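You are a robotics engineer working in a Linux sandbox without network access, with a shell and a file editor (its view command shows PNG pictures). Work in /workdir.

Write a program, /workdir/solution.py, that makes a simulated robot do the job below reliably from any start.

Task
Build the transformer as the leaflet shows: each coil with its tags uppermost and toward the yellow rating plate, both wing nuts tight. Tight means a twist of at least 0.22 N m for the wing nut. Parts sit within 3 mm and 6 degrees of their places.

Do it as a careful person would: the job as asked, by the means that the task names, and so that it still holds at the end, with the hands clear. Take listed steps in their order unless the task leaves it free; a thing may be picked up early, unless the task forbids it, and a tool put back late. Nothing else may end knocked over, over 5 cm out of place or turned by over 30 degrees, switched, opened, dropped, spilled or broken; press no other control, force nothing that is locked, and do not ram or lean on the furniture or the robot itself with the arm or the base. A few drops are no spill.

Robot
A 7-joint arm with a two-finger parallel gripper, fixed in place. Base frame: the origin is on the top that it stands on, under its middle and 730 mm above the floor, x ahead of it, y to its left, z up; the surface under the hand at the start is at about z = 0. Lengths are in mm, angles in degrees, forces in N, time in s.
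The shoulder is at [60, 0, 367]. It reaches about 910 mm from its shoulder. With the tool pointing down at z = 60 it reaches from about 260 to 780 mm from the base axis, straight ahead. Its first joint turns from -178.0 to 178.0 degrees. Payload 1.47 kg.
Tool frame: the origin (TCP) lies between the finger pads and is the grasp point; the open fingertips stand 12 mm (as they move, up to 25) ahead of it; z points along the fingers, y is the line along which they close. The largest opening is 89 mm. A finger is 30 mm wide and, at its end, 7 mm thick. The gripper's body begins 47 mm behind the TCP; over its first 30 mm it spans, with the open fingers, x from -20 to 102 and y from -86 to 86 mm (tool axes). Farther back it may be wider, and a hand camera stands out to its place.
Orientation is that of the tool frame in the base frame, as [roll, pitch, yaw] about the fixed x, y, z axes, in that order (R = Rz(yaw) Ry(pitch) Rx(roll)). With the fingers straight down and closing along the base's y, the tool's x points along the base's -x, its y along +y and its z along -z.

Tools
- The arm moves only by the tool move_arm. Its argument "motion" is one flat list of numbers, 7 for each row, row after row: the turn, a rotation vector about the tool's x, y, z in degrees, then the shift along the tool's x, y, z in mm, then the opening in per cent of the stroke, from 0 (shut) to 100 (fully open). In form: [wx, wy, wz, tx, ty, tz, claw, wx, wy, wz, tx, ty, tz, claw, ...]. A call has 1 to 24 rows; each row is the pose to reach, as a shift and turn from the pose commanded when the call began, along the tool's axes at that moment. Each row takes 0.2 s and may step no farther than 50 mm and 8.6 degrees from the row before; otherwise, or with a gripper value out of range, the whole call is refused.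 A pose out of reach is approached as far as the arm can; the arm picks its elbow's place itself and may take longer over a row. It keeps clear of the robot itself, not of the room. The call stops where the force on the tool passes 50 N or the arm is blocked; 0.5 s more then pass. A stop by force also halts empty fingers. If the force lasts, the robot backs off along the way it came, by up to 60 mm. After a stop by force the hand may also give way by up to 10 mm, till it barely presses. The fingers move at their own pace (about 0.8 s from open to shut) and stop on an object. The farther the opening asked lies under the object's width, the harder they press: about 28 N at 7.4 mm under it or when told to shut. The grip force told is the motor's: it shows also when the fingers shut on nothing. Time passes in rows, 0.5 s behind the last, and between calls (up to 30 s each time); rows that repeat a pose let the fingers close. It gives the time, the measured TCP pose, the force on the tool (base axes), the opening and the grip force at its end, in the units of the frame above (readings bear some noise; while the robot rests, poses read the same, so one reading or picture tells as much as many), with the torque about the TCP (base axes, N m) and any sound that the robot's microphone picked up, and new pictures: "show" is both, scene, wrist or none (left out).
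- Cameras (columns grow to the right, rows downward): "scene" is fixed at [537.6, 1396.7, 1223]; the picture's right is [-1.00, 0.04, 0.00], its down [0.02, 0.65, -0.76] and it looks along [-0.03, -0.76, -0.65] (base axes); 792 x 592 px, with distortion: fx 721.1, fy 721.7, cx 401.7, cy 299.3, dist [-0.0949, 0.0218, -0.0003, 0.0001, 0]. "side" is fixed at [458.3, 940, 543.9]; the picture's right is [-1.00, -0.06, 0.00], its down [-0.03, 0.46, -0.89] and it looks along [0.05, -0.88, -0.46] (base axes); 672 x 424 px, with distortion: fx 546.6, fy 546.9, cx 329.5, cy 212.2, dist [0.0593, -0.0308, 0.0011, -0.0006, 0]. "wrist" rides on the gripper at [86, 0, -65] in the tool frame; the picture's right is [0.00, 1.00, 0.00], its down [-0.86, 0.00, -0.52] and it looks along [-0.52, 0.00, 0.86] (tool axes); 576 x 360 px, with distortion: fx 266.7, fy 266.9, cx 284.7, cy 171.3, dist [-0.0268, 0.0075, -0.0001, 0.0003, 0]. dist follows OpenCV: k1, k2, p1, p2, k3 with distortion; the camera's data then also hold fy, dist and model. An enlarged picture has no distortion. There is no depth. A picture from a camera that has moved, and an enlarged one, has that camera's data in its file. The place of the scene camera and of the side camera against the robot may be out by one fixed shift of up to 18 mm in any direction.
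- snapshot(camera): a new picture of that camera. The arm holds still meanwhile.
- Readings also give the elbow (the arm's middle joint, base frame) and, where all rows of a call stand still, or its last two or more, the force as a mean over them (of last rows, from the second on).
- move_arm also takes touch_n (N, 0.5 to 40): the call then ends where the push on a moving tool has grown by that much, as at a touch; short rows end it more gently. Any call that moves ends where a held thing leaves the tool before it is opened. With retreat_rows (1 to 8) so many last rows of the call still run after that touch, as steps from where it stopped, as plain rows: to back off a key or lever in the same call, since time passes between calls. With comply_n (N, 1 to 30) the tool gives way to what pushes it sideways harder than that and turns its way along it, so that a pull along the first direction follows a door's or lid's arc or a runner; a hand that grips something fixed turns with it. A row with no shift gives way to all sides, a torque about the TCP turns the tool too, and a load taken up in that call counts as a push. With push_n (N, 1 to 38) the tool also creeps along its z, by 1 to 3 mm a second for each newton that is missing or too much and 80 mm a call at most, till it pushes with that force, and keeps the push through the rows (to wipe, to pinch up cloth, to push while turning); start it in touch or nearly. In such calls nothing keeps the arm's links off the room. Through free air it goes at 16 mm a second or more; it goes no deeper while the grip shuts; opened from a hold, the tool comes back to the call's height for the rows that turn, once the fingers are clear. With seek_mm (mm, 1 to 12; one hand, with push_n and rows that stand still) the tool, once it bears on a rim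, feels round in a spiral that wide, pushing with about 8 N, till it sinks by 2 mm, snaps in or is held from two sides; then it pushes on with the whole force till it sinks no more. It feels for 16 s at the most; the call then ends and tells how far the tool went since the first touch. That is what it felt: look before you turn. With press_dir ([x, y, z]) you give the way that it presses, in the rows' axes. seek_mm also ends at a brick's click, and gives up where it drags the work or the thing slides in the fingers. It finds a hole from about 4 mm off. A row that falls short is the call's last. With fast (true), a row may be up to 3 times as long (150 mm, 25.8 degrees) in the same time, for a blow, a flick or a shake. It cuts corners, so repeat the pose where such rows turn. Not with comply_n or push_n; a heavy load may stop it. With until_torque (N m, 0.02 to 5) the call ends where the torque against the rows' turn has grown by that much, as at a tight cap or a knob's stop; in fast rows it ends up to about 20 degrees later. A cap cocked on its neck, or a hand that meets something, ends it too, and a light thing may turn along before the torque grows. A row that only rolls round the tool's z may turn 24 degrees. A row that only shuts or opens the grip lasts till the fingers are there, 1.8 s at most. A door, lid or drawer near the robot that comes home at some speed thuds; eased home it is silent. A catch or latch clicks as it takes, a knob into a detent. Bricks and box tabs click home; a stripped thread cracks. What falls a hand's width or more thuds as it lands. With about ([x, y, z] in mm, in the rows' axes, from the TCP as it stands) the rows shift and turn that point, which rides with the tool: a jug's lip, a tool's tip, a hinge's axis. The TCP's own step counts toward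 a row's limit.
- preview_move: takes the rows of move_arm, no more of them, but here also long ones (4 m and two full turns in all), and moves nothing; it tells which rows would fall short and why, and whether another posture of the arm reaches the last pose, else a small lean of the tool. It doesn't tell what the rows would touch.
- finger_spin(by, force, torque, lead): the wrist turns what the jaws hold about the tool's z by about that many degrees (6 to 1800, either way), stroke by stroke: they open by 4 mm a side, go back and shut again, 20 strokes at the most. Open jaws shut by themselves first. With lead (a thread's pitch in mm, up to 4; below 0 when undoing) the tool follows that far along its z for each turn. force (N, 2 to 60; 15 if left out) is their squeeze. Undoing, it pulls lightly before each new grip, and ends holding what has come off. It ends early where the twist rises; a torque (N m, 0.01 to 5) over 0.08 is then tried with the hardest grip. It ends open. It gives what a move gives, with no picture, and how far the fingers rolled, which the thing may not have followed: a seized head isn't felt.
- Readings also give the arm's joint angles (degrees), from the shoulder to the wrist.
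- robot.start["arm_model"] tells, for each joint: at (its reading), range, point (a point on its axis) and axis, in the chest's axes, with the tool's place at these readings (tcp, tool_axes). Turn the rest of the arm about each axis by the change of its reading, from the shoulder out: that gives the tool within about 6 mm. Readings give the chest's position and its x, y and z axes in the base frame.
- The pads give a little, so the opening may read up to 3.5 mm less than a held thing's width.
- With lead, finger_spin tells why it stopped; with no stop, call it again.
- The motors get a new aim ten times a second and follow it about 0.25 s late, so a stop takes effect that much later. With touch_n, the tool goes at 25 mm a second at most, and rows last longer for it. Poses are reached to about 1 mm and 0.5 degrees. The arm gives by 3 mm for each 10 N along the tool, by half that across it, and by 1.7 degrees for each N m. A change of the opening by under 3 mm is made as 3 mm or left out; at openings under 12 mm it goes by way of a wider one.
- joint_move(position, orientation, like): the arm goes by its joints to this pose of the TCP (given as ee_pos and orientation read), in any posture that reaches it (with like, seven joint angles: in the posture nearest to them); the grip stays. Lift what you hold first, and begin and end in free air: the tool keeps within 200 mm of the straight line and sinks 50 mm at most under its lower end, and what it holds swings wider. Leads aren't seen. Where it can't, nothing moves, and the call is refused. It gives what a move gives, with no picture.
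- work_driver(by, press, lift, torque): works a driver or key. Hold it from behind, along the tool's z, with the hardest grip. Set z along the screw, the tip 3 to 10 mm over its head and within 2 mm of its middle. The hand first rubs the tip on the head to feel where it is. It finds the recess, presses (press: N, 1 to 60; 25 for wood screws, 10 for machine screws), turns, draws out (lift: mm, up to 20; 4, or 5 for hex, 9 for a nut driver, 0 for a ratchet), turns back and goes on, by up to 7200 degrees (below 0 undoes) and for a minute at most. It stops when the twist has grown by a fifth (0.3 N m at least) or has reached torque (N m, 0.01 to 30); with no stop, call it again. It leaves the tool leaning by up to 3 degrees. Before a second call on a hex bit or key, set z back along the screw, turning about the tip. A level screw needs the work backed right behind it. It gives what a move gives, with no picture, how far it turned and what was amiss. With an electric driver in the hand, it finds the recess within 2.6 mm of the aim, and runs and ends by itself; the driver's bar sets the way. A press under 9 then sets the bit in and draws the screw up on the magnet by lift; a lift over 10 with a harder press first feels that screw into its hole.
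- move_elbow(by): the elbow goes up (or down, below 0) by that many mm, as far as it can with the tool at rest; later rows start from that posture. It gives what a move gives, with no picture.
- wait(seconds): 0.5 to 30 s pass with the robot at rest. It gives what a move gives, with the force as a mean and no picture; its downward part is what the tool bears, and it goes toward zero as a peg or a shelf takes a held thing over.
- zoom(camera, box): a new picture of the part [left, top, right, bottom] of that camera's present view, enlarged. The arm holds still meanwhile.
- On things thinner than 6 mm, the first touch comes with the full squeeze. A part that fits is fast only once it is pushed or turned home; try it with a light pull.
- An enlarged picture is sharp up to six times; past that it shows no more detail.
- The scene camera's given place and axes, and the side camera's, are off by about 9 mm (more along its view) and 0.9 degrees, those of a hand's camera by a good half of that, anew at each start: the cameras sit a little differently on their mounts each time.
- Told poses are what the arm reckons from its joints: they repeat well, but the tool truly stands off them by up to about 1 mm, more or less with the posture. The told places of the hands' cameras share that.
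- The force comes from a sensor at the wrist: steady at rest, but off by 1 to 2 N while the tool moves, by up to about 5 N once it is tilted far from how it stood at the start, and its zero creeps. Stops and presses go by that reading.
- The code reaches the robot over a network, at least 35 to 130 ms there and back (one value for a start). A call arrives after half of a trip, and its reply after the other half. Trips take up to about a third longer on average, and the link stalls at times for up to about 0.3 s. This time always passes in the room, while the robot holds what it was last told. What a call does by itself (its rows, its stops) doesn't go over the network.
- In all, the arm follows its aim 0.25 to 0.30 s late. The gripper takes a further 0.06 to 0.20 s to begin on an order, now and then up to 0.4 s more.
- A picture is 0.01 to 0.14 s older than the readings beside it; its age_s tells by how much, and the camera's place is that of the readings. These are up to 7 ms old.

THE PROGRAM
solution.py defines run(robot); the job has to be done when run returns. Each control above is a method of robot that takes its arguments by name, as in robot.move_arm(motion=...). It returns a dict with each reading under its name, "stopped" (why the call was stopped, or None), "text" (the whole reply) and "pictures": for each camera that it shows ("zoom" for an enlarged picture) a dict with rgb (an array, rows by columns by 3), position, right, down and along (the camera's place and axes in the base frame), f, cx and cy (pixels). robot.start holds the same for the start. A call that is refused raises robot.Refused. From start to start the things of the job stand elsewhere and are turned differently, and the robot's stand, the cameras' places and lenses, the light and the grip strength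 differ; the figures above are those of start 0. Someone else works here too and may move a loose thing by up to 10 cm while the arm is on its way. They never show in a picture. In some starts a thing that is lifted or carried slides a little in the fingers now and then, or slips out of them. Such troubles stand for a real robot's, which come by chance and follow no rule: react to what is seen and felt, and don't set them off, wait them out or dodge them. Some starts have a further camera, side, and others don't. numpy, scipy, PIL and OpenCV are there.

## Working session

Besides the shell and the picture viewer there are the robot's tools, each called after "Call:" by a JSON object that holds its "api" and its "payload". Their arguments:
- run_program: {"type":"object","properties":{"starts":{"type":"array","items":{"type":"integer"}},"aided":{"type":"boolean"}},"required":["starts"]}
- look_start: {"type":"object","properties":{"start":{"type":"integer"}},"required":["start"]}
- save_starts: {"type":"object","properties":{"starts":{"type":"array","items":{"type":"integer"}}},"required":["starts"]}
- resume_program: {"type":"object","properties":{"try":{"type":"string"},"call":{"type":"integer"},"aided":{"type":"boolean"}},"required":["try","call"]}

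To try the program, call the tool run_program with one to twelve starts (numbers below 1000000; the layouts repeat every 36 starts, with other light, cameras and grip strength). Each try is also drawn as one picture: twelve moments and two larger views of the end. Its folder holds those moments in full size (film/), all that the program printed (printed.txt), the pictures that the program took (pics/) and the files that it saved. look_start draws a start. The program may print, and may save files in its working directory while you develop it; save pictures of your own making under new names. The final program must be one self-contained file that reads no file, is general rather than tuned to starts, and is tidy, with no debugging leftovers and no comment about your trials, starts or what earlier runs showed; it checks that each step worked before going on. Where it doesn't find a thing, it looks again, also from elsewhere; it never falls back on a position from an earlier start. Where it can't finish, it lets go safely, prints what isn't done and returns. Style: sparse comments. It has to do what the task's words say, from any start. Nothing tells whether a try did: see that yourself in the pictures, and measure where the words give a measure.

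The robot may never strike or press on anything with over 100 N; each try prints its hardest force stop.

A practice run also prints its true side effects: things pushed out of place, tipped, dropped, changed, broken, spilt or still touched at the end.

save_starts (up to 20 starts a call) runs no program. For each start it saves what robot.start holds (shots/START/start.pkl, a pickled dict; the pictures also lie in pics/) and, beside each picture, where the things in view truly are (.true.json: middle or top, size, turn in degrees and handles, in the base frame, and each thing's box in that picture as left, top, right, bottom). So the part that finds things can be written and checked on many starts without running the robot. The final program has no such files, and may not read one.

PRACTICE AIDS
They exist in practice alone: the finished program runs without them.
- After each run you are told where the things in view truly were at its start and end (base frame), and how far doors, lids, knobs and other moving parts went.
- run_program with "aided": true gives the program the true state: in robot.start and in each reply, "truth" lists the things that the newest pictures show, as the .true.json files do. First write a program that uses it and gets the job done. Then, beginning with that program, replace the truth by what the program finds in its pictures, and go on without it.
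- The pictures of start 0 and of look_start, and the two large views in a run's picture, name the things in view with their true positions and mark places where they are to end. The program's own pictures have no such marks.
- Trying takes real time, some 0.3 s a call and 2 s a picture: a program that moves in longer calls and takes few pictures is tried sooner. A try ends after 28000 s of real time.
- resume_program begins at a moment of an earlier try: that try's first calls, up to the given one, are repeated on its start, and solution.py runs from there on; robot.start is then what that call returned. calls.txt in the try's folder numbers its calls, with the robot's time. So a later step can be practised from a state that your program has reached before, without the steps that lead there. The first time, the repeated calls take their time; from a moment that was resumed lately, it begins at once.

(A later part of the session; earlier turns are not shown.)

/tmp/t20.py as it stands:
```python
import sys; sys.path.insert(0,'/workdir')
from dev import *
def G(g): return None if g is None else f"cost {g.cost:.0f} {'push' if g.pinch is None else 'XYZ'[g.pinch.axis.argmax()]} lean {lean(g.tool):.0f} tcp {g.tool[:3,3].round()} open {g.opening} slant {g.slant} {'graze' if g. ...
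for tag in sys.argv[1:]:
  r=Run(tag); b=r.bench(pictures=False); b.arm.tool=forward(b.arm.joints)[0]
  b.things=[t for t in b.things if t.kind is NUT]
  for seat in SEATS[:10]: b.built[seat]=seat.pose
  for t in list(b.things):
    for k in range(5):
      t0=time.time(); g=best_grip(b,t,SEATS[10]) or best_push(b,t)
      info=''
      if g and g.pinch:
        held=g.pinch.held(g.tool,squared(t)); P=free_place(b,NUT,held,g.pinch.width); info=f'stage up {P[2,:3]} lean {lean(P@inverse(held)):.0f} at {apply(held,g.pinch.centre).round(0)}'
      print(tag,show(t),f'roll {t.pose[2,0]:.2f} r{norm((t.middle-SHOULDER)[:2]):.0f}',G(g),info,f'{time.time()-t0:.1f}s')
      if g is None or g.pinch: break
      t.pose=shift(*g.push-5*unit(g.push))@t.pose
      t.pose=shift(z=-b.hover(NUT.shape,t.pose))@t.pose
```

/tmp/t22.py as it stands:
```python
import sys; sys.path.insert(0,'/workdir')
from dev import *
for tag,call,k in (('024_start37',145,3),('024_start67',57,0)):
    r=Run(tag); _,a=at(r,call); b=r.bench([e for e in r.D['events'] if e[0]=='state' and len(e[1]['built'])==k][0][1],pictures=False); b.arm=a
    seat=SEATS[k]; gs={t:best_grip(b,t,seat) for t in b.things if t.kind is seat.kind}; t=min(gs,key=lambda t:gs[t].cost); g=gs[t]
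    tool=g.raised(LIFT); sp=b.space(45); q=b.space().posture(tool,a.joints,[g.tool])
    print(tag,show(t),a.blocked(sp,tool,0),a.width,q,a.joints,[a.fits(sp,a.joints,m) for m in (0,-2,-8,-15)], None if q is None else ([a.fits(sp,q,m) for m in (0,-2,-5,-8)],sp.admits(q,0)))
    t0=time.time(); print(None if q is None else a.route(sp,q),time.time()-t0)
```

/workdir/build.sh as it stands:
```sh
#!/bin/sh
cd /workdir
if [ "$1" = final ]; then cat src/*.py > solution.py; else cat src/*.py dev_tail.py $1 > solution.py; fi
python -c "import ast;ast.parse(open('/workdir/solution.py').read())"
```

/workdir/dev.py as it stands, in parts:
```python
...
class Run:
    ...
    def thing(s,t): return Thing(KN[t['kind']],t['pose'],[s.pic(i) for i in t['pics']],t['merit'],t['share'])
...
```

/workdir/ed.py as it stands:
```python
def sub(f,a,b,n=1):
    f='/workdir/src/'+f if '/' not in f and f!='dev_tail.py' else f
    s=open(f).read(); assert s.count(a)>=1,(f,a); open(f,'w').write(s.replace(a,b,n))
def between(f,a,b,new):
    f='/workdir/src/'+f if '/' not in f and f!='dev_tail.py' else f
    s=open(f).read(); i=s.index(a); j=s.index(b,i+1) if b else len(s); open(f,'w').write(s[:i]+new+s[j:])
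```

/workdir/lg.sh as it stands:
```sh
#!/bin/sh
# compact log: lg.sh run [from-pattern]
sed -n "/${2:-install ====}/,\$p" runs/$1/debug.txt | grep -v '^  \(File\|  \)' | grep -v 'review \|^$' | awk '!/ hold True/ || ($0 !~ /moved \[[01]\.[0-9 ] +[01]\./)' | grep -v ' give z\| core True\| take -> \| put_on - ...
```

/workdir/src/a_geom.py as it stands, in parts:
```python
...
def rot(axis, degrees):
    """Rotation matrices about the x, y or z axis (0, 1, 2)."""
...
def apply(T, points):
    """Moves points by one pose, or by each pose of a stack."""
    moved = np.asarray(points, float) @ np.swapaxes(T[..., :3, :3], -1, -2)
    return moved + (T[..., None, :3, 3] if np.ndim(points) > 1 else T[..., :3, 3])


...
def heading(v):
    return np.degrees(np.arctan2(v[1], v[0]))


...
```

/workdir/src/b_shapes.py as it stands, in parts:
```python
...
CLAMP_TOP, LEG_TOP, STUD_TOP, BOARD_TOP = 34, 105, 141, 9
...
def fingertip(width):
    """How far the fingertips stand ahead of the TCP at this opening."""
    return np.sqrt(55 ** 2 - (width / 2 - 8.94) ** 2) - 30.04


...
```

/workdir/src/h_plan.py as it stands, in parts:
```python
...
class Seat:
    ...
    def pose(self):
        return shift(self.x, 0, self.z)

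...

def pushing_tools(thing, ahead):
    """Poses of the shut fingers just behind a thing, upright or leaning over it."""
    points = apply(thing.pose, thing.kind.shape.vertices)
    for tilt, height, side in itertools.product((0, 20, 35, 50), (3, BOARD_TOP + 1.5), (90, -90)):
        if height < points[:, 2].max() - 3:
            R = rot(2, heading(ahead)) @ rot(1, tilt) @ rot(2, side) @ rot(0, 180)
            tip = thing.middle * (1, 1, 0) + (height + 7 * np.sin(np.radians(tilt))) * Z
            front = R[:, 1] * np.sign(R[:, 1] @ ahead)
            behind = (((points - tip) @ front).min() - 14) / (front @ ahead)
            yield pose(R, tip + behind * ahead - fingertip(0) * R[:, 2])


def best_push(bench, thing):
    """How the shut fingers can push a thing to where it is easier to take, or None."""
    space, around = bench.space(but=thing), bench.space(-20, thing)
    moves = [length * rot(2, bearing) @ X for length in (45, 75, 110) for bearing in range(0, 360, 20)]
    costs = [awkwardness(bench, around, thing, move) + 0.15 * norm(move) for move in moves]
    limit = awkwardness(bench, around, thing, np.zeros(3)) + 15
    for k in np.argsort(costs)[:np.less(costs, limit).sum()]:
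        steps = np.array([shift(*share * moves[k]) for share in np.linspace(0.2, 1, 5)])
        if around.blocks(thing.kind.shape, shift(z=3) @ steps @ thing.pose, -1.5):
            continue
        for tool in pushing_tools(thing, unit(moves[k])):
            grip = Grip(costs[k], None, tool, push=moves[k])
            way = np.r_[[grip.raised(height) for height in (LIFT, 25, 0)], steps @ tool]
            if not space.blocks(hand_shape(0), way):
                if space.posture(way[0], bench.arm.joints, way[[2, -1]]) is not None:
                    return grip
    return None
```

```bash
cd /workdir && cp -r src src_bak_ctx6 && cat ed.py && python - <<'E'
from ed import *
between('h_plan.py','def pushing_tools','def best_push','''def pushing_tools(thing, ahead):
    """Poses of the shut fingers just behind a thing: upright, leaning over it, or leaning aside."""
    points = apply(thing.pose, thing.kind.shape.vertices)
    leans = ((0, 0), (20, 0), (35, 0), (0, 22), (0, -22), (20, 22), (20, -22), (50, 0))
    for (tilt, bank), height, side in itertools.product(leans, (3, BOARD_TOP + 1.5), (90, -90)):
        if height < points[:, 2].max() - 3:
            R = rot(2, heading(ahead)) @ rot(0, bank) @ rot(1, tilt) @ rot(2, side) @ rot(0, 180)
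            tip = thing.middle * (1, 1, 0) + 7 * np.sign(bank) * np.cross(Z, ahead)
            tip += (height + 7 * abs(R[2, 1]) + 15 * abs(R[2, 0])) * Z
            front = R[:, 1] * np.sign(R[:, 1] @ ahead)
            behind = (((points - tip) @ front).min() - 14) / (front @ ahead)
            yield pose(R, tip + behind * ahead - fingertip(0) * R[:, 2])


''')
sub('d_kin.py','[:24:6]','[:42:6]')
E
sed -n '/^def pushing_tools/,$p' src/h_plan.py | head -24; python /tmp/t21.py | tail -21; python /tmp/t20.py 024_start71; python /tmp/t22.py
```

```text
def sub(f,a,b,n=1):
    f='/workdir/src/'+f if '/' not in f and f!='dev_tail.py' else f
    s=open(f).read(); assert s.count(a)>=1,(f,a); open(f,'w').write(s.replace(a,b,n))
def between(f,a,b,new):
    f='/workdir/src/'+f if '/' not in f and f!='dev_tail.py' else f
    s=open(f).read(); i=s.index(a); j=s.index(b,i+1) if b else len(s); open(f,'w').write(s[:i]+new+s[j:])
def pushing_tools(thing, ahead):
    """Poses of the shut fingers just behind a thing: upright, leaning over it, or leaning aside."""
    points = apply(thing.pose, thing.kind.shape.vertices)
    leans = ((0, 0), (20, 0), (35, 0), (0, 22), (0, -22), (20, 22), (20, -22), (50, 0))
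    for (tilt, bank), height, side in itertools.product(leans, (3, BOARD_TOP + 1.5), (90, -90)):
        if height < points[:, 2].max() - 3:
            R = rot(2, heading(ahead)) @ rot(0, bank) @ rot(1, tilt) @ rot(2, side) @ rot(0, 180)
            tip = thing.middle * (1, 1, 0) + 7 * np.sign(bank) * np.cross(Z, ahead)
            tip += (height + 7 * abs(R[2, 1]) + 15 * abs(R[2, 0])) * Z
            front = R[:, 1] * np.sign(R[:, 1] @ ahead)
            behind = (((points - tip) @ front).min() - 14) / (front @ ahead)
            yield pose(R, tip + behind * ahead - fingertip(0) * R[:, 2])


def best_push(bench, thing):
    """How the shut fingers can push a thing to where it is easier to take, or None."""
    space, around = bench.space(but=thing), bench.space(-20, thing)
    moves = [length * rot(2, bearing) @ X for length in (45, 75, 110) for bearing in range(0, 360, 20)]
    costs = [awkwardness(bench, around, thing, move) + 0.15 * norm(move) for move in moves]
    limit = awkwardness(bench, around, thing, np.zeros(3)) + 15
    for k in np.argsort(costs)[:np.less(costs, limit).sum()]:
        steps = np.array([shift(*share * moves[k]) for share in np.linspace(0.2, 1, 5)])
        if around.blocks(thing.kind.shape, shift(z=3) @ steps @ thing.pose, -1.5):
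            continue
       [  -0.37,    0.  ,   -0.93,   38.58],
       [   0.  ,    0.  ,    0.  ,    1.  ]]), opening=0, slant=0, grazing=False, push=array([ 19.1 , 108.33,   0.  ]))
135.979244194227
0 180 False BBPPBBPPBBPPBBPPBBPPBBPPBBPPBBPP
20 167 False BBPPBBPPBBPPBBPPBBPPBBPPBBPPBBPP
40 147 False BBPPBBPPBBPPBBPPBBokokBBPPBBPPBBPP
60 123 False BBPPBBPPBBPPBBPPBBokokBBPPBBokokBBPP
80 120 False BBPPBBPPBBPPBBPPBBokokPPPPokokokokBBPP
100 121 True BBPPBBPPBBokokBBPPBBokokBBPPBBokokBBokok
120 103 True BBPPBBokokBBokokBBPPBBPPBBPPBBokokBBokok
140 90 True BBPPBBokokBBokokBBPPBBPPBBPPBBokokBBokok
160 87 True BBPPBBokokBBokokBBPPBBPPBBokokBBokokBBPok
180 94 True BBPPBBokokBBokokBBPPBBPPBBokokBBPPBBokok
200 110 True BBPPBBokokBBokokBBPPBBPPBBokokBBPPBBokok
220 132 True BBPPBBPPBBokokBBokokBBPPBBokokBBPPBBPP
240 157 True BBPPBBPPBBPPBBokokBBPPBBokokBBPPBBBB
260 181 True BBPPBBPPBBPPBBokokBBPPBBPPBBPPBBPP
280 178 False BBPPBBPPBBPPBBokokBBPPBBPPBBPPBBPP
300 173 False BBPPBBPPBBPPBBPPBBPPBBPPBBPPBBPP
320 183 False BBPPBBPPBBPPBBPPBBPPBBPPBBPPBBPP
340 186 False BBPPBBPPBBPPBBPPBBPPBBPPBBPPBBPP
024_start71 wing nut [ 745.3 -301.3    7.6] tilt 89 yaw 148 m74 s0.73 roll 0.03 r749 cost 115 push lean 22 tcp [ 739. -327.   39.] open 0 slant 0  [ 19. 108.   0.]  0.2s
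024_start71 wing nut [ 763.6 -197.9    7.6] tilt 89 yaw 148 m74 s0.73 roll 0.03 r731 cost 346 X lean 22 tcp [ 766. -194.   29.] open 52 slant 0 graze  stage up [0. 1. 0.] lean 22 at [-5.  0. 21.] 1.0s
024_start71 wing nut [ -46.9 -385.4    7.2] tilt 90 yaw 63 m69 s0.72 roll 0.30 r400 cost 244 Z lean 0 tcp [ -47. -385.   26.] open 35 slant 0 graze  stage up [0.29 0.96 0.  ] lean 0 at [ 0. -0. 19.] 0.5s
024_start37 yellow coil [350.2  24.1  24.2] tilt 0 yaw 84 m257 s0.83 False 57.6 [  39.49   26.59  -45.38  139.65 -136.8   -27.74  -36.  ] [  44.8   -8.     7.8  150.1    2.1   37.5 -129.4] [True, True, True, True] ([True, True, True, True], np.True_)
[[  34.31  -11.    -58.25  136.8   -98.89  -24.52    6.03]
 [  39.49   26.59  -45.38  139.65 -136.8   -27.74  -36.  ]] 1.045753002166748
024_start67 collar [519.5 250.1  20.5] tilt 0 yaw -45 m166 s0.71 False 88.8 [ 30.96  31.9   -2.41 115.98   2.39  32.16  72.  ] [  -5.2  -39.3  -27.7  150.1  153.   -51.4 -153. ] [True, True, True, True] ([True, True, True, True], np.True_)
None 2.4153857231140137
```

```bash
cd /workdir && sed -i 's/\[:42:6\]/[:24:6]/' src/d_kin.py && ./build.sh; nproc
```

```text
2
```

Call:
{"api": "run_program", "payload": {"starts": [107,48,49,54,58,63,66,44]}}

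```text
start 107: the program ran to its end; ended at 1018 s after 618 calls; force stops 0; side effects: none; picture: runs/025_start107/film.png
truly, at the start (base frame, mm): fibre collar middle [515.0, -240.0, 19.0], turned 180.0 degrees; fibre collar middle [595.0, -240.0, 19.0], turned 180.0 degrees; yellow coil middle [515.0, -340.0, 24.0], turned 180.0 degrees; green coil middle [751.0, -194.0, 18.0], turned -109.0 degrees; fibre collar middle [183.0, -233.0, 19.0], turned 177.0 degrees; fibre collar middle [103.0, -229.0, 19.0], turned 177.0 degrees; yellow coil middle [174.0, -381.0, 24.0], turned 31.0 degrees; green coil middle [97.0, -328.0, 21.0], turned 177.0 degrees; laminated yoke middle [760.0, -376.0, 18.0], turned 168.0 degrees; clamp strap middle [8.0, -308.0, 20.0], turned -93.0 degrees; wing nut middle [746.0, -302.0, 8.0], turned 147.0 degrees; wing nut middle [-46.0, -386.0, 7.0], turned 63.0 degrees; yoke board middle [96.0, -273.0, 10.0], turned 177.0 degrees; transformer leaflet middle [411.0, -539.0, 133.0], turned 180.0 degrees; transformer core middle [350.0, -280.0, 70.0], turned 180.0 degrees
truly, at the end (base frame, mm): fibre collar middle [314.0, -280.0, 39.0], turned 179.0 degrees; fibre collar middle [386.0, -280.0, 39.0], turned -90.0 degrees; yellow coil middle [386.0, -275.0, 57.0], turned -180.0 degrees; green coil middle [314.0, -274.0, 90.0], turned 180.0 degrees; fibre collar middle [386.0, -280.0, 75.0], turned -90.0 degrees; fibre collar middle [314.0, -280.0, 75.0], turned -180.0 degrees; yellow coil middle [314.0, -274.0, 57.0], turned 180.0 degrees; green coil middle [385.0, -275.0, 90.0], turned 180.0 degrees; laminated yoke middle [350.0, -280.0, 117.0], turned 0.0 degrees; clamp strap middle [350.0, -280.0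, 131.0], turned -180.0 degrees; wing nut middle [314.0, -280.0, 144.0], turned 22.0 degrees; wing nut middle [386.0, -280.0, 144.0], turned -131.0 degrees; transformer core middle [350.0, -280.0, 70.0], turned 180.0 degrees; transformer leaflet middle [411.0, -539.0, 133.0], turned 180.0 degrees; yoke board middle [96.0, -273.0, 10.0], turned 177.0 degrees; coil board middle [600.0, -285.0, 10.0], turned 180.0 degrees
explored t=142 pics=54 things=12 boards=2 leaflet=True
t=1018 real=1638 cpu=206 calls=618

start 48: the program ran to its end; ended at 1007 s after 585 calls; force stops 0; side effects: none; picture: runs/025_start48/film.png
truly, at the start (base frame, mm): fibre collar middle [515.0, -240.0, 19.0], turned 180.0 degrees; fibre collar middle [595.0, -240.0, 19.0], turned 180.0 degrees; yellow coil middle [618.0, -325.0, 24.0], turned -79.0 degrees; green coil middle [769.0, -173.0, 12.0], turned 43.0 degrees; fibre collar middle [185.0, -240.0, 19.0], turned 180.0 degrees; fibre collar middle [105.0, -240.0, 19.0], turned 180.0 degrees; yellow coil middle [185.0, -340.0, 24.0], turned 180.0 degrees; green coil middle [105.0, -340.0, 21.0], turned 180.0 degrees; laminated yoke middle [740.0, -407.0, 18.0], turned -11.0 degrees; clamp strap middle [15.0, -325.0, 20.0], turned -90.0 degrees; wing nut middle [517.0, -405.0, 8.0], turned -81.0 degrees; wing nut middle [-76.0, -274.0, 8.0], turned 81.0 degrees; transformer core middle [350.0, -280.0, 70.0], turned 180.0 degrees; coil board middle [600.0, -285.0, 10.0], turned 180.0 degrees
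truly, at the end (base frame, mm): fibre collar middle [386.0, -280.0, 75.0], turned -90.0 degrees; fibre collar middle [386.0, -280.0, 39.0], turned -91.0 degrees; yellow coil middle [386.0, -274.0, 57.0], turned 180.0 degrees; green coil middle [314.0, -275.0, 90.0], turned 180.0 degrees; fibre collar middle [314.0, -280.0, 39.0], turned 179.0 degrees; fibre collar middle [314.0, -280.0, 75.0], turned -180.0 degrees; yellow coil middle [314.0, -275.0, 57.0], turned -180.0 degrees; green coil middle [386.0, -275.0, 90.0], turned -180.0 degrees; laminated yoke middle [350.0, -280.0, 117.0], turned 180.0 degrees; clamp strap middle [350.0, -280.0, 131.0], turned 0.0 degrees; wing nut middle [314.0, -280.0, 144.0], turned -159.0 degrees; wing nut middle [386.0, -280.0, 144.0], turned -129.0 degrees; transformer core middle [350.0, -280.0, 70.0], turned 180.0 degrees; transformer leaflet middle [357.0, -560.0, 133.0], turned 180.0 degrees; yoke board middle [100.0, -285.0, 10.0], turned 180.0 degrees; coil board middle [600.0, -285.0, 10.0], turned 180.0 degrees
explored t=154 pics=68 things=12 boards=2 leaflet=True
t=1007 real=1709 cpu=232 calls=584

start 49: the program ran to its end; ended at 610 s after 392 calls; force stops 0; side effects: none; picture: runs/025_start49/film.png
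truly, at the start (base frame, mm): fibre collar middle [534.0, 194.0, 19.0], turned -135.0 degrees; fibre collar middle [590.0, 251.0, 19.0], turned -135.0 degrees; yellow coil middle [591.0, 149.0, 24.0], turned -133.0 degrees; green coil middle [733.0, 157.0, 19.0], turned 179.0 degrees; fibre collar middle [268.0, -75.0, 19.0], turned -132.0 degrees; fibre collar middle [215.0, -135.0, 19.0], turned -132.0 degrees; yellow coil middle [318.0, -118.0, 24.0], turned 142.0 degrees; green coil middle [289.0, -201.0, 21.0], turned -132.0 degrees; laminated yoke middle [818.0, 258.0, 12.0], turned 126.0 degrees; clamp strap middle [218.0, -259.0, 20.0], turned -42.0 degrees; wing nut middle [672.0, 274.0, 17.0], turned -10.0 degrees; wing nut middle [386.0, -183.0, 8.0], turned -102.0 degrees; transformer core middle [445.0, 49.0, 70.0], turned -135.0 degrees; coil board middle [626.0, 223.0, 10.0], turned -135.0 degrees; transformer leaflet middle [645.0, -142.0, 133.0], turned -134.0 degrees
truly, at the end (base frame, mm): fibre collar middle [471.0, 75.0, 39.0], turned -45.0 degrees; fibre collar middle [420.0, 24.0, 39.0], turned -134.0 degrees; yellow coil middle [467.0, 79.0, 57.0], turned -135.0 degrees; green coil middle [416.0, 28.0, 90.0], turned -136.0 degrees; fibre collar middle [471.0, 75.0, 75.0], turned -45.0 degrees; fibre collar middle [420.0, 24.0, 75.0], turned -135.0 degrees; yellow coil middle [416.0, 28.0, 57.0], turned -135.0 degrees; green coil middle [467.0, 79.0, 90.0], turned -135.0 degrees; laminated yoke middle [808.0, 290.0, 12.0], turned 137.0 degrees; clamp strap middle [218.0, -259.0, 20.0], turned -42.0 degrees; wing nut middle [674.0, 274.0, 16.0], turned -10.0 degrees; wing nut middle [386.0, -183.0, 8.0], turned -102.0 degrees; coil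 board middle [626.0, 223.0, 10.0], turned -135.0 degrees
explored t=107 pics=43 things=12 boards=2 leaflet=True
TROUBLE choose no way to take the yoke
TROUBLE approach no room for the fingers
TROUBLE choose no way to take the yoke
TROUBLE approach no room for the fingers
TROUBLE choose no way to take the yoke
TROUBLE choose no way to take the yoke
TROUBLE approach no room for the fingers
TROUBLE choose no way to take the yoke
TROUBLE choose no way to take the yoke
TROUBLE choose no way to take the yoke
TROUBLE choose no way to take the yoke
TROUBLE approach no room for the fingers
TROUBLE choose no way to take the yoke
TROUBLE approach no room for the fingers
TROUBLE choose no way to take the yoke
TROUBLE approach no room for the fingers
TROUBLE choose no way to take the yoke
Not finished: the yoke would not go on. Not put on: yoke, strap, wing nut, wing nut.
t=610 real=1228 cpu=217 calls=392

start 54: the program ran to its end; ended at 1148 s after 705 calls; force stops 0; side effects: none; picture: runs/025_start54/film.png
truly, at the start (base frame, mm): fibre collar middle [515.0, -240.0, 19.0], turned 180.0 degrees; fibre collar middle [595.0, -240.0, 19.0], turned 180.0 degrees; yellow coil middle [526.0, -398.0, 24.0], turned 178.0 degrees; green coil middle [709.0, -234.0, 21.0], turned 149.0 degrees; fibre collar middle [185.0, -240.0, 19.0], turned 180.0 degrees; fibre collar middle [105.0, -240.0, 19.0], turned 180.0 degrees; yellow coil middle [185.0, -340.0, 24.0], turned 180.0 degrees; green coil middle [105.0, -340.0, 21.0], turned 180.0 degrees; laminated yoke middle [674.0, -398.0, 21.0], turned -102.0 degrees; clamp strap middle [15.0, -325.0, 20.0], turned -90.0 degrees; wing nut middle [733.0, -311.0, 10.0], turned -91.0 degrees; wing nut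 middle [-60.0, -311.0, 8.0], turned -142.0 degrees; transformer core middle [350.0, -280.0, 70.0], turned 180.0 degrees; transformer leaflet middle [364.0, -561.0, 133.0], turned 176.0 degrees; coil board middle [600.0, -285.0, 10.0], turned -180.0 degrees; yoke board middle [100.0, -285.0, 10.0], turned 180.0 degrees
truly, at the end (base frame, mm): fibre collar middle [386.0, -280.0, 75.0], turned 90.0 degrees; fibre collar middle [386.0, -280.0, 39.0], turned -90.0 degrees; yellow coil middle [314.0, -274.0, 57.0], turned 180.0 degrees; green coil middle [314.0, -274.0, 90.0], turned -180.0 degrees; fibre collar middle [314.0, -280.0, 39.0], turned 180.0 degrees; fibre collar middle [314.0, -280.0, 75.0], turned 180.0 degrees; yellow coil middle [386.0, -274.0, 57.0], turned 180.0 degrees; green coil middle [386.0, -274.0, 90.0], turned 180.0 degrees; laminated yoke middle [350.0, -280.0, 117.0], turned 0.0 degrees; clamp strap middle [350.0, -280.0, 131.0], turned 180.0 degrees; wing nut middle [314.0, -280.0, 144.0], turned -164.0 degrees; wing nut middle [386.0, -280.0, 144.0], turned -131.0 degrees; transformer core middle [350.0, -280.0, 70.0], turned 180.0 degrees; transformer leaflet middle [364.0, -561.0, 133.0], turned 176.0 degrees; yoke board middle [100.0, -285.0, 10.0], turned 180.0 degrees; coil board middle [600.0, -285.0, 10.0], turned -180.0 degrees
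explored t=104 pics=43 things=12 boards=2 leaflet=True
TROUBLE put_on the part slipped out
TROUBLE approach the part is not where it was
TROUBLE put_on the part slipped out
TROUBLE choose no way to take the wing nut
TROUBLE approach no room for the fingers
TROUBLE choose no way to take the wing nut
TROUBLE approach no room for the fingers
TROUBLE choose no way to take the wing nut
TROUBLE choose no way to take the wing nut
TROUBLE approach no room for the fingers
TROUBLE choose no way to take the wing nut
TROUBLE approach no room for the fingers
TROUBLE choose no way to take the wing nut
TROUBLE choose no way to take the wing nut
t=1148 real=1723 cpu=229 calls=704

start 58: the program ran to its end; ended at 890 s after 533 calls; force stops 0; side effects: none; picture: runs/025_start58/film.png
truly, at the start (base frame, mm): fibre collar middle [534.0, 195.0, 19.0], turned -135.0 degrees; fibre collar middle [590.0, 251.0, 19.0], turned -135.0 degrees; yellow coil middle [766.0, 176.0, 20.0], turned 105.0 degrees; green coil middle [781.0, 321.0, 12.0], turned 139.0 degrees; fibre collar middle [301.0, -39.0, 19.0], turned -135.0 degrees; fibre collar middle [244.0, -95.0, 19.0], turned -135.0 degrees; yellow coil middle [371.0, -109.0, 24.0], turned -135.0 degrees; green coil middle [314.0, -166.0, 21.0], turned -135.0 degrees; laminated yoke middle [668.0, 429.0, 12.0], turned -45.0 degrees; clamp strap middle [240.0, -219.0, 20.0], turned -45.0 degrees; wing nut middle [554.0, 329.0, 8.0], turned 61.0 degrees; wing nut middle [196.0, -292.0, 8.0], turned -105.0 degrees; transformer leaflet middle [615.0, -189.0, 133.0], turned -137.0 degrees; transformer core middle [445.0, 50.0, 70.0], turned -135.0 degrees; yoke board middle [272.0, -131.0, 10.0], turned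 -135.0 degrees
truly, at the end (base frame, mm): fibre collar middle [420.0, 25.0, 39.0], turned -135.0 degrees; fibre collar middle [471.0, 75.0, 39.0], turned -45.0 degrees; yellow coil middle [416.0, 29.0, 57.0], turned -135.0 degrees; green coil middle [416.0, 28.0, 90.0], turned -135.0 degrees; fibre collar middle [471.0, 75.0, 75.0], turned -45.0 degrees; fibre collar middle [420.0, 25.0, 75.0], turned -135.0 degrees; yellow coil middle [467.0, 79.0, 57.0], turned -135.0 degrees; green coil middle [467.0, 79.0, 90.0], turned -135.0 degrees; laminated yoke middle [446.0, 50.0, 117.0], turned 45.0 degrees; clamp strap middle [446.0, 50.0, 131.0], turned 45.0 degrees; wing nut middle [420.0, 24.0, 144.0], turned 97.0 degrees; wing nut middle [471.0, 75.0, 144.0], turned -80.0 degrees; transformer core middle [445.0, 50.0, 70.0], turned -135.0 degrees; yoke board middle [272.0, -131.0, 10.0], turned -135.0 degrees; transformer leaflet middle [615.0, -189.0, 133.0], turned -137.0 degrees; coil board middle [626.0, 223.0, 10.0], turned -135.0 degrees
explored t=113 pics=43 things=12 boards=2 leaflet=True
t=890 real=1494 cpu=179 calls=531

start 63: the program ran to its end; ended at 1273 s after 790 calls; force stops 0; side effects: none; picture: runs/025_start63/film.png
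truly, at the start (base frame, mm): fibre collar middle [534.0, 194.0, 19.0], turned -135.0 degrees; fibre collar middle [590.0, 251.0, 19.0], turned -135.0 degrees; yellow coil middle [608.0, 377.0, 21.0], turned 133.0 degrees; green coil middle [792.0, 206.0, 17.0], turned 74.0 degrees; fibre collar middle [301.0, -39.0, 19.0], turned -135.0 degrees; fibre collar middle [244.0, -95.0, 19.0], turned -135.0 degrees; yellow coil middle [371.0, -109.0, 24.0], turned -135.0 degrees; green coil middle [314.0, -166.0, 21.0], turned -135.0 degrees; laminated yoke middle [627.0, 187.0, 21.0], turned -139.0 degrees; clamp strap middle [240.0, -219.0, 20.0], turned -45.0 degrees; wing nut middle [553.0, 324.0, 7.0], turned 90.0 degrees; wing nut middle [195.0, -265.0, 8.0], turned 146.0 degrees; transformer core middle [445.0, 49.0, 70.0], turned -135.0 degrees; coil board middle [626.0, 223.0, 10.0], turned -135.0 degrees
truly, at the end (base frame, mm): fibre collar middle [420.0, 24.0, 39.0], turned -134.0 degrees; fibre collar middle [471.0, 75.0, 39.0], turned -45.0 degrees; yellow coil middle [416.0, 28.0, 57.0], turned -135.0 degrees; green coil middle [416.0, 28.0, 90.0], turned -135.0 degrees; fibre collar middle [471.0, 75.0, 75.0], turned -45.0 degrees; fibre collar middle [420.0, 24.0, 75.0], turned -135.0 degrees; yellow coil middle [468.0, 79.0, 57.0], turned -135.0 degrees; green coil middle [467.0, 79.0, 90.0], turned -135.0 degrees; laminated yoke middle [446.0, 50.0, 117.0], turned 45.0 degrees; clamp strap middle [446.0, 50.0, 131.0], turned 45.0 degrees; wing nut middle [471.0, 75.0, 144.0], turned 98.0 degrees; wing nut middle [420.0, 24.0, 144.0], turned -83.0 degrees; transformer core middle [445.0, 50.0, 70.0], turned -135.0 degrees; transformer leaflet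 middle [642.0, -128.0, 133.0], turned -133.0 degrees; yoke board middle [272.0, -131.0, 10.0], turned -135.0 degrees; coil board middle [626.0, 223.0, 10.0], turned -135.0 degrees
explored t=109 pics=43 things=12 boards=2 leaflet=True
TROUBLE put_on the part slipped out
TROUBLE set_down the part slipped out
TROUBLE set_down the part slipped out
TROUBLE take the part slipped out
TROUBLE set_down the part slipped out
TROUBLE put_on the part slipped out
t=1274 real=1864 cpu=242 calls=790

start 66: the program ran to its end; ended at 429 s after 282 calls; force stops 0; side effects: none; picture: runs/025_start66/film.png
truly, at the start (base frame, mm): fibre collar middle [392.0, 124.0, 19.0], turned -135.0 degrees; fibre collar middle [449.0, 180.0, 19.0], turned -135.0 degrees; yellow coil middle [617.0, 259.0, 15.0], turned -9.0 degrees; green coil middle [577.0, 98.0, 21.0], turned 13.0 degrees; fibre collar middle [159.0, -110.0, 19.0], turned -135.0 degrees; fibre collar middle [103.0, -166.0, 19.0], turned -135.0 degrees; yellow coil middle [229.0, -180.0, 24.0], turned -135.0 degrees; green coil middle [35.0, -352.0, 12.0], turned 94.0 degrees; laminated yoke middle [550.0, 331.0, 17.0], turned 40.0 degrees; clamp strap middle [99.0, -290.0, 20.0], turned -45.0 degrees; wing nut middle [452.0, 114.0, 16.0], turned 45.0 degrees; wing nut middle [25.0, -216.0, 20.0], turned -135.0 degrees; transformer leaflet middle [546.0, -168.0, 133.0], turned -139.0 degrees; transformer core middle [304.0, -21.0, 70.0], turned -135.0 degrees; coil board middle [484.0, 152.0, 10.0], turned -135.0 degrees
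truly, at the end (base frame, mm): fibre collar middle [278.0, -47.0, 39.0], turned 136.0 degrees; fibre collar middle [330.0, 4.0, 39.0], turned -45.0 degrees; yellow coil middle [326.0, 8.0, 57.0], turned -135.0 degrees; green coil middle [577.0, 98.0, 21.0], turned 13.0 degrees; fibre collar middle [159.0, -110.0, 19.0], turned -135.0 degrees; fibre collar middle [103.0, -166.0, 19.0], turned -135.0 degrees; yellow coil middle [275.0, -42.0, 57.0], turned -135.0 degrees; green coil middle [35.0, -352.0, 12.0], turned 94.0 degrees; laminated yoke middle [550.0, 331.0, 17.0], turned 40.0 degrees; clamp strap middle [99.0, -290.0, 20.0], turned -45.0 degrees; wing nut middle [452.0, 114.0, 16.0], turned 45.0 degrees; wing nut middle [25.0, -216.0, 20.0], turned -135.0 degrees; yoke board middle [131.0, -201.0, 10.0], turned -135.0 degrees; transformer core middle [304.0, -21.0, 70.0], turned -135.0 degrees
explored t=106 pics=42 things=12 boards=2 leaflet=True
TROUBLE approach no room for the fingers
TROUBLE approach no way to the part
TROUBLE approach no way to the part
TROUBLE approach no way to the part
TROUBLE approach no way to the part
TROUBLE approach no way to the part
TROUBLE approach no way to the part
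TROUBLE approach no way to the part
TROUBLE approach no way to the part
TROUBLE approach no way to the part
TROUBLE approach no way to the part
TROUBLE approach no way to the part
TROUBLE approach no way to the part
TROUBLE approach no way to the part
TROUBLE approach no way to the part
TROUBLE approach no way to the part
TROUBLE approach no way to the part
TROUBLE approach no way to the part
Not finished: the collar would not go on. Not put on: collar, collar, green coil, green coil, yoke, strap, wing nut, wing nut.
t=429 real=975 cpu=183 calls=277

start 44: the program ran to its end; ended at 949 s after 510 calls; force stops 0; side effects: none; picture: runs/025_start44/film.png
truly, at the start (base frame, mm): fibre collar middle [463.0, 195.0, 19.0], turned -135.0 degrees; fibre collar middle [520.0, 251.0, 19.0], turned -135.0 degrees; yellow coil middle [672.0, 154.0, 20.0], turned -53.0 degrees; green coil middle [646.0, 239.0, 21.0], turned -133.0 degrees; fibre collar middle [230.0, -39.0, 19.0], turned -135.0 degrees; fibre collar middle [173.0, -95.0, 19.0], turned -135.0 degrees; yellow coil middle [300.0, -109.0, 24.0], turned -135.0 degrees; green coil middle [278.0, -197.0, 21.0], turned -56.0 degrees; laminated yoke middle [729.0, 297.0, 12.0], turned 136.0 degrees; clamp strap middle [170.0, -219.0, 20.0], turned -45.0 degrees; wing nut middle [441.0, 253.0, 17.0], turned 169.0 degrees; wing nut middle [137.0, -285.0, 8.0], turned -51.0 degrees; transformer leaflet middle [498.0, -239.0, 133.0], turned -134.0 degrees; yoke board middle [202.0, -131.0, 10.0], turned -135.0 degrees; transformer core middle [375.0, 50.0, 70.0], turned -135.0 degrees
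truly, at the end (base frame, mm): fibre collar middle [400.0, 75.0, 39.0], turned -45.0 degrees; fibre collar middle [349.0, 24.0, 39.0], turned -135.0 degrees; yellow coil middle [346.0, 28.0, 57.0], turned -134.0 degrees; green coil middle [397.0, 79.0, 90.0], turned -135.0 degrees; fibre collar middle [400.0, 75.0, 75.0], turned -45.0 degrees; fibre collar middle [350.0, 24.0, 75.0], turned -44.0 degrees; yellow coil middle [396.0, 79.0, 57.0], turned -135.0 degrees; green coil middle [345.0, 28.0, 90.0], turned -136.0 degrees; laminated yoke middle [375.0, 49.0, 117.0], turned 45.0 degrees; clamp strap middle [375.0, 50.0, 131.0], turned 45.0 degrees; wing nut middle [349.0, 24.0, 144.0], turned -85.0 degrees; wing nut middle [400.0, 75.0, 144.0], turned -82.0 degrees; transformer core middle [375.0, 50.0, 70.0], turned -135.0 degrees; yoke board middle [202.0, -131.0, 10.0], turned -135.0 degrees; transformer leaflet middle [498.0, -239.0, 133.0], turned -134.0 degrees; coil board middle [555.0, 223.0, 10.0], turned -135.0 degrees
explored t=129 pics=45 things=12 boards=2 leaflet=True
TROUBLE approach no way to the part
TROUBLE approach the part is not where it was
Not finished: a wing nut is not tight. 
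t=949 real=1654 cpu=240 calls=510
```

```bash
cd /workdir; ./lg.sh 025_start49 "======== yoke" 200 | head -30; echo; ./lg.sh 025_start66 "======== collar -36 72" 200 | head -24; echo; ./lg.sh 025_start44 "======== wing nut 36" 200 | tail -32
```

```text
[288 434s] install ======== yoke 0 105
[288 434s] choose -> yoke [816.7 253.7  12.1] tilt 1 yaw 127 m255 s0.88 p[20] cost 193 push lean 22 tcp [825.6 191.3  31.1] open 0 slant 0  [-7.8 44.3  0. ]
[291 441s] rej yoke [816.7 257.4  12.5] tilt 1 yaw -56 m100 s0.58 p[20, 117]
[291 441s] add yoke [816.7 257.4  12.5] tilt 1 yaw -56 m267 s0.91 p[117]
[300 456s] add yoke [807.4 289.4  12.2] tilt 1 yaw 138 m245 s0.88 p[119]
[300 456s] push -> [-7.8 44.3  0. ]
[300 456s] choose TROUBLE no way to take the yoke
[301 462s] look_about (['yoke'], array([807.4, 289.4,  12.2]))
[302 468s] look_at -> (True, (array([807.4, 289.4,   0. ]), -35, 380))
[304 468s] rej None
[305 468s] add yoke [803.8 290.4  18.6] tilt 7 yaw 137 m212 s0.82 p[122]
[305 468s] choose -> yoke [803.8 290.4  18.6] tilt 7 yaw 137 m212 s0.82 p[122] cost 45 Y lean 21 tcp [796.9 288.3  37.1] open 49 slant 0  
[309 477s] add yoke [807.8 289.7  12. ] tilt 0 yaw 136 m260 s0.91 p[122, 123]
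[310 477s] approach TROUBLE no room for the fingers
[311 480s] look_about ([], array([803.8, 290.4,  18.6]))
[311 480s] choose TROUBLE no way to take the yoke
[312 485s] look_about (['yoke'], array([807.8, 289.7,  12. ]))
[314 488s] look_at -> (True, (array([807.8, 289.7,   0. ]), -35, 380))
[316 488s] rej None
[317 488s] add yoke [805.1 289.4  19.1] tilt 8 yaw 138 m138 s0.67 p[127]
[317 488s] choose -> yoke [805.1 289.4  19.1] tilt 8 yaw 138 m138 s0.67 p[127] cost 45 Y lean 22 tcp [798.5 286.1  37.6] open 51 slant 0  
[321 498s] add yoke [807.4 290.2  12. ] tilt 0 yaw -44 m256 s0.91 p[127, 128]
[322 498s] approach TROUBLE no room for the fingers
[323 503s] look_about ([], array([805.1, 289.4,  19.1]))
[323 503s] choose TROUBLE no way to take the yoke
[324 507s] look_about (['yoke'], array([807.4, 290.2,  12. ]))
[326 510s] look_at -> (True, (array([807.4, 290.2,   0. ]), -35, 380))
[328 510s] rej None
[329 510s] add yoke [807.9 289.8  12.4] tilt 1 yaw 136 m255 s0.91 p[132]
[329 510s] choose TROUBLE no way to take the yoke

[187 299s] install ======== collar -36 72
[187 299s] choose -> collar [ 160.  -108.9   19.2] tilt 1 yaw 45 m176 s0.76 p[31, 39] cost 32 X lean 15 tcp [ 170.  -118.9   37.3] open 62 slant 1  
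[194 312s] add collar [ 158.5 -109.    19.4] tilt 0 yaw 45 m123 s0.67 p[31, 39, 82]
[195 312s] approach TROUBLE no room for the fingers
[196 315s] look_about ([], array([ 160. , -108.9,   19.2]))
[196 315s] choose -> collar [ 103.7 -165.3   19.4] tilt 1 yaw -46 m98 s0.60 p[29, 37] cost 29 Y lean 15 tcp [ 113.6 -175.4   37.5] open 62 slant 0  
[196 315s] approach TROUBLE no way to the part
[197 318s] look_about (['collar'], array([ 103.7, -165.3,   19.4]))
[199 323s] REFUSED joint_move it found no way there; nothing moved [-87.5 -52.8  10.2 168.    9.   57.7   0. ] [[-88.8, -39.9, 9.4, 150.4, 6.2, 62.1, 1.5]]
[201 327s] REFUSED joint_move it found no way there; nothing moved [-87.5 -52.8  10.2 168.    9.   57.7   0. ] [[-84.3, -81.2, 4.2, 165.3, 3.8, 88.8, 1.9]]
[203 331s] REFUSED joint_move it found no way there; nothing moved [-87.5 -52.8  10.2 168.    9.   57.7   0. ] [[-92.5, -78.5, 5.9, 155.1, 28.9, 50.1, -1.3]]
[205 334s] REFUSED joint_move it found no way there; nothing moved [-87.5 -52.8  10.2 168.    9.   57.7   0. ] [[-98.0, -65.5, 11.1, 123.7, -4.4, 52.7, -13.7]]
[207 337s] REFUSED joint_move it found no way there; nothing moved [-87.5 -52.8  10.2 168.    9.   57.7   0. ] [[-121.8, -66.9, 16.4, 111.8, -25.1, 49.0, 10.1]]
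[212 350s] look_at -> (True, (array([ 103.7, -165.3,    0. ]), -35, 380))
[214 350s] add collar [ 102.8 -165.7   19.9] tilt 2 yaw 45 m149 s0.72 p[85]
[214 350s] choose -> collar [ 102.8 -165.7   19.9] tilt 2 yaw 45 m149 s0.72 p[85] cost 35 X lean 30 tcp [ 110.2 -173.2   38.2] open 62 slant 0  
[214 350s] approach TROUBLE no way to the part
[215 355s] look_about (['collar'], array([ 102.8, -165.7,   19.9]))
[218 361s] look_at -> (True, (array([ 102.8, -165.7,    0. ]), -35, 380))
[220 361s] add collar [ 102.7 -165.8   19.4] tilt 1 yaw 45 m115 s0.63 p[87]
[220 361s] choose -> collar [ 102.7 -165.8   19.4] tilt 1 yaw 45 m115 s0.63 p[87] cost 31 X lean 15 tcp [ 112.7 -175.9   37.5] open 62 slant 0  
[220 361s] approach TROUBLE no way to the part
[221 365s] look_about (['collar'], array([ 102.7, -165.8,   19.4]))
[222 365s] look_at -> (True, (array([ 102.7, -165.8,    0. ]), -35, 380))

[423 756s] install ======== wing nut 36 133.5
[423 756s] choose -> wing nut [442.9 252.6  18.8] tilt 94 yaw 167 m57 s0.74 p[139] cost 162 X lean 0 tcp [445.5 264.8  34. ] open 50 slant 0 graze 
[427 765s] add wing nut [443.1 251.9  16.5] tilt 90 yaw 169 m60 s0.69 p[139, 155]
[430 771s] lower -> short -1.3 z 32.9 F [-0.2 -0.4 -0.3]
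[432 773s]   stop: move_arm stopped in row 6: the force on the tool changed by as much as was aske  [-1.  -0.2  1.3]
[432 773s] lower -> short 5.1 z 32.5 F [-1.  -0.2  1.3]
[436 778s] put_on -> False
[442 793s]   stop: move_arm stopped in row 13: the force on the tool changed by as much as was ask  [-0.1 -1.3  0.3]
[442 793s] lower -> short 1.2 z 26.6 F [-0.1 -1.3  0.3]
[445 796s] add wing nut [380.5 326.5  10.5] tilt 0 yaw 61 m78 s0.77 p[160]
[445 796s] set_down -> [382.4 324.8   2.7]
[445 796s] choose -> wing nut [380.5 326.5  10.5] tilt 0 yaw 61 m78 s0.77 p[160] cost 5 Y lean 0 tcp [380.5 326.5  35.5] open 29 slant 0  
[449 803s] add wing nut [381.  327.2  10.5] tilt 0 yaw 61 m73 s0.77 p[160, 161]
[464 824s] start_nut off [ 35.9   0.1 143.8] J7 -132.3
[465 826s]   stop: move_arm stopped in row 7: the force on the tool changed by as much as was aske  [-0.4 -0.1 -0.4]
[465 826s] lower -> short 3.8 z 175.1 F [-0.4 -0.1 -0.4]
[469 834s] start_nut -> (True, array([349.7,  23.7, 174. ]), array([-4.2,  0.4, -2.8]))
[491 924s]   stop: move_arm stopped in row 12: the torque grew by the amount asked; the commanded   [-1.4  0.   0.3]
[502 935s] snug -> True slack 0.0 J7 76.0 [-0.1, 0.11, 0.11, 0.12, 0.17, 0.18, 0.27, 0.29, 0.22, 0.28, 0.29, 0.46]
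[502 935s] run_down -> (True, array([349.2,  24.1, 171.8]))
[505 938s] seated -> True [-0.5 -0.3 -0.3] [ 1.3  1.  49.2] m52 s0.71 p169
[506 938s] seated -> True [-0.6 -0.1  0.4] [ 1.5  1.  53.7] m59 s0.70 p170
[506 938s] retighten -> False
[507 938s] seated -> True [-0.6 -0.1  0.5] [ 1.6  1.2 53.8] m58 s0.70 p171
[507 938s] retighten -> False
[508 938s] seated -> True [-0.6 -0.1  0.5] [ 1.6  1.1 53.8] m58 s0.70 p172
[508 938s] retighten -> False
```

```bash
cd /workdir && ./lg.sh 025_start54 "======== wing nut 36" 170 | grep -v 'look_a\|rej None' | head -50
```

```text
[432 708s] install ======== wing nut 36 133.5
[432 708s] choose -> wing nut [ 732.5 -311.    10. ] tilt 73 yaw -91 m75 s0.73 p[10, 20, 118] cost 256 X lean 11 tcp [ 720.9 -310.7   36.3] open 52 slant 0 graze 
[435 713s] add wing nut [ 733.5 -311.1   10.4] tilt 73 yaw -92 m74 s0.72 p[20, 118, 163]
[440 721s]   stop: move_arm stopped in row 7: the force on the tool changed by as much as was aske  [-0.9  1.   1.6]
[440 721s] lower -> short 3.0 z 34.4 F [-0.9  1.   1.6]
[444 726s] put_on -> False
[453 742s] add wing nut [550.8 -98.7  10.4] tilt 1 yaw 1 m81 s0.78 p[168]
[453 742s] set_down -> [551.1 -99.1  -1.1]
[453 742s] choose -> wing nut [550.8 -98.7  10.4] tilt 1 yaw 1 m81 s0.78 p[168] cost 5 Y lean 0 tcp [550.8 -98.7  35.4] open 29 slant 0  
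[457 749s] add wing nut [552.  -98.9  10.5] tilt 1 yaw 1 m72 s0.76 p[168, 169]
[468 766s]   stop: joint_move the held thing left the tool; the commanded pose is now the measured o  [-1.5 -1.1  0.2]
[469 767s] put_on TROUBLE the part slipped out
[473 771s] add wing nut [ 457.3 -282.9    7.8] tilt 88 yaw 85 m72 s0.84 p[174]
[473 771s] choose -> wing nut [ 457.3 -282.9    7.8] tilt 88 yaw 85 m72 s0.84 p[174] cost 5 push lean 22 tcp [ 465.2 -250.3   38.6] open 0 slant 0  [ -19.1 -108.3    0. ]
[477 777s] add wing nut [ 456.4 -283.     7.3] tilt 90 yaw 86 m69 s0.77 p[174, 175]
[486 793s] rej wing nut [ 437.7 -388.1    7.3] tilt 96 yaw 88 m-64 s0.04 p[177]
[488 793s] add wing nut [ 445.4 -305.7    6.3] tilt 117 yaw 37 m69 s0.71 p[179]
[488 793s] push -> [ -19.1 -108.3    0. ]
[488 793s] choose TROUBLE no way to take the wing nut
[494 801s] add wing nut [ 446.9 -305.4    6.6] tilt 118 yaw 36 m76 s0.77 p[181]
[494 801s] choose -> wing nut [ 446.9 -305.4    6.6] tilt 118 yaw 36 m76 s0.77 p[181] cost -6 push lean 22 tcp [ 453.7 -278.4   31.1] open 0 slant 0  [ -19.1 -108.3    0.
[499 810s] add wing nut [ 445.3 -306.3    6.3] tilt 116 yaw 37 m79 s0.79 p[181, 182]
[500 810s] approach TROUBLE no room for the fingers
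[501 812s] choose TROUBLE no way to take the wing nut
[507 819s] add wing nut [ 446.2 -305.5    6.6] tilt 118 yaw 36 m78 s0.78 p[185]
[507 819s] choose -> wing nut [ 446.2 -305.5    6.6] tilt 118 yaw 36 m78 s0.78 p[185] cost -6 push lean 22 tcp [ 453.1 -278.6   31.1] open 0 slant 0  [ -19.1 -108.3    0.
[512 828s] add wing nut [ 444.7 -306.5    6.4] tilt 116 yaw 37 m78 s0.78 p[185, 186]
[513 828s] approach TROUBLE no room for the fingers
[514 830s] choose TROUBLE no way to take the wing nut
[520 837s] add wing nut [ 445.8 -305.5    6.6] tilt 118 yaw 36 m78 s0.77 p[189]
[520 837s] choose TROUBLE no way to take the wing nut
[524 840s] add wing nut [ 446.3 -306.     6.6] tilt 117 yaw 36 m77 s0.77 p[191]
[524 840s] choose -> wing nut [ 446.3 -306.     6.6] tilt 117 yaw 36 m77 s0.77 p[191] cost -6 push lean 22 tcp [ 453.2 -279.1   31.1] open 0 slant 0  [ -19.1 -108.3    0.
[529 848s] add wing nut [ 444.9 -306.2    6.4] tilt 116 yaw 37 m79 s0.79 p[191, 192]
[530 848s] approach TROUBLE no room for the fingers
[531 851s] choose TROUBLE no way to take the wing nut
[537 858s] add wing nut [ 445.8 -305.8    6.6] tilt 118 yaw 36 m78 s0.78 p[195]
[537 858s] choose -> wing nut [ 445.8 -305.8    6.6] tilt 118 yaw 36 m78 s0.78 p[195] cost -6 push lean 22 tcp [ 452.7 -278.9   31.1] open 0 slant 0  [ -19.1 -108.3    0.
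[542 866s] add wing nut [ 445.1 -306.2    6.3] tilt 116 yaw 37 m81 s0.80 p[195, 196]
[543 866s] approach TROUBLE no room for the fingers
[544 868s] choose TROUBLE no way to take the wing nut
[550 875s] add wing nut [ 445.7 -305.5    6.6] tilt 118 yaw 36 m78 s0.78 p[199]
[550 875s] choose TROUBLE no way to take the wing nut
[554 878s] add wing nut [ 447.2 -305.6    6.5] tilt 118 yaw 36 m78 s0.78 p[201]
[554 878s] choose -> wing nut [ 447.2 -305.6    6.5] tilt 118 yaw 36 m78 s0.78 p[201] cost -6 push lean 22 tcp [ 454.  -278.6   31.1] open 0 slant 0  [ -19.1 -108.3    0.
[559 887s] add wing nut [ 446.8 -306.3    8.3] tilt 116 yaw 36 m59 s0.68 p[201, 202]
[568 902s] add wing nut [ 430.3 -407.     7.2] tilt 90 yaw 38 m70 s0.74 p[204]
[568 902s] push -> [ -19.1 -108.3    0. ]
[568 902s] choose -> wing nut [ 430.3 -407.     7.2] tilt 90 yaw 38 m70 s0.74 p[204] cost 234 X lean 0 tcp [ 429.3 -405.8   25. ] open 51 slant 0 graze 
[572 908s] add wing nut [ 430.4 -406.5    7.3] tilt 90 yaw 38 m74 s0.75 p[204, 205]
```

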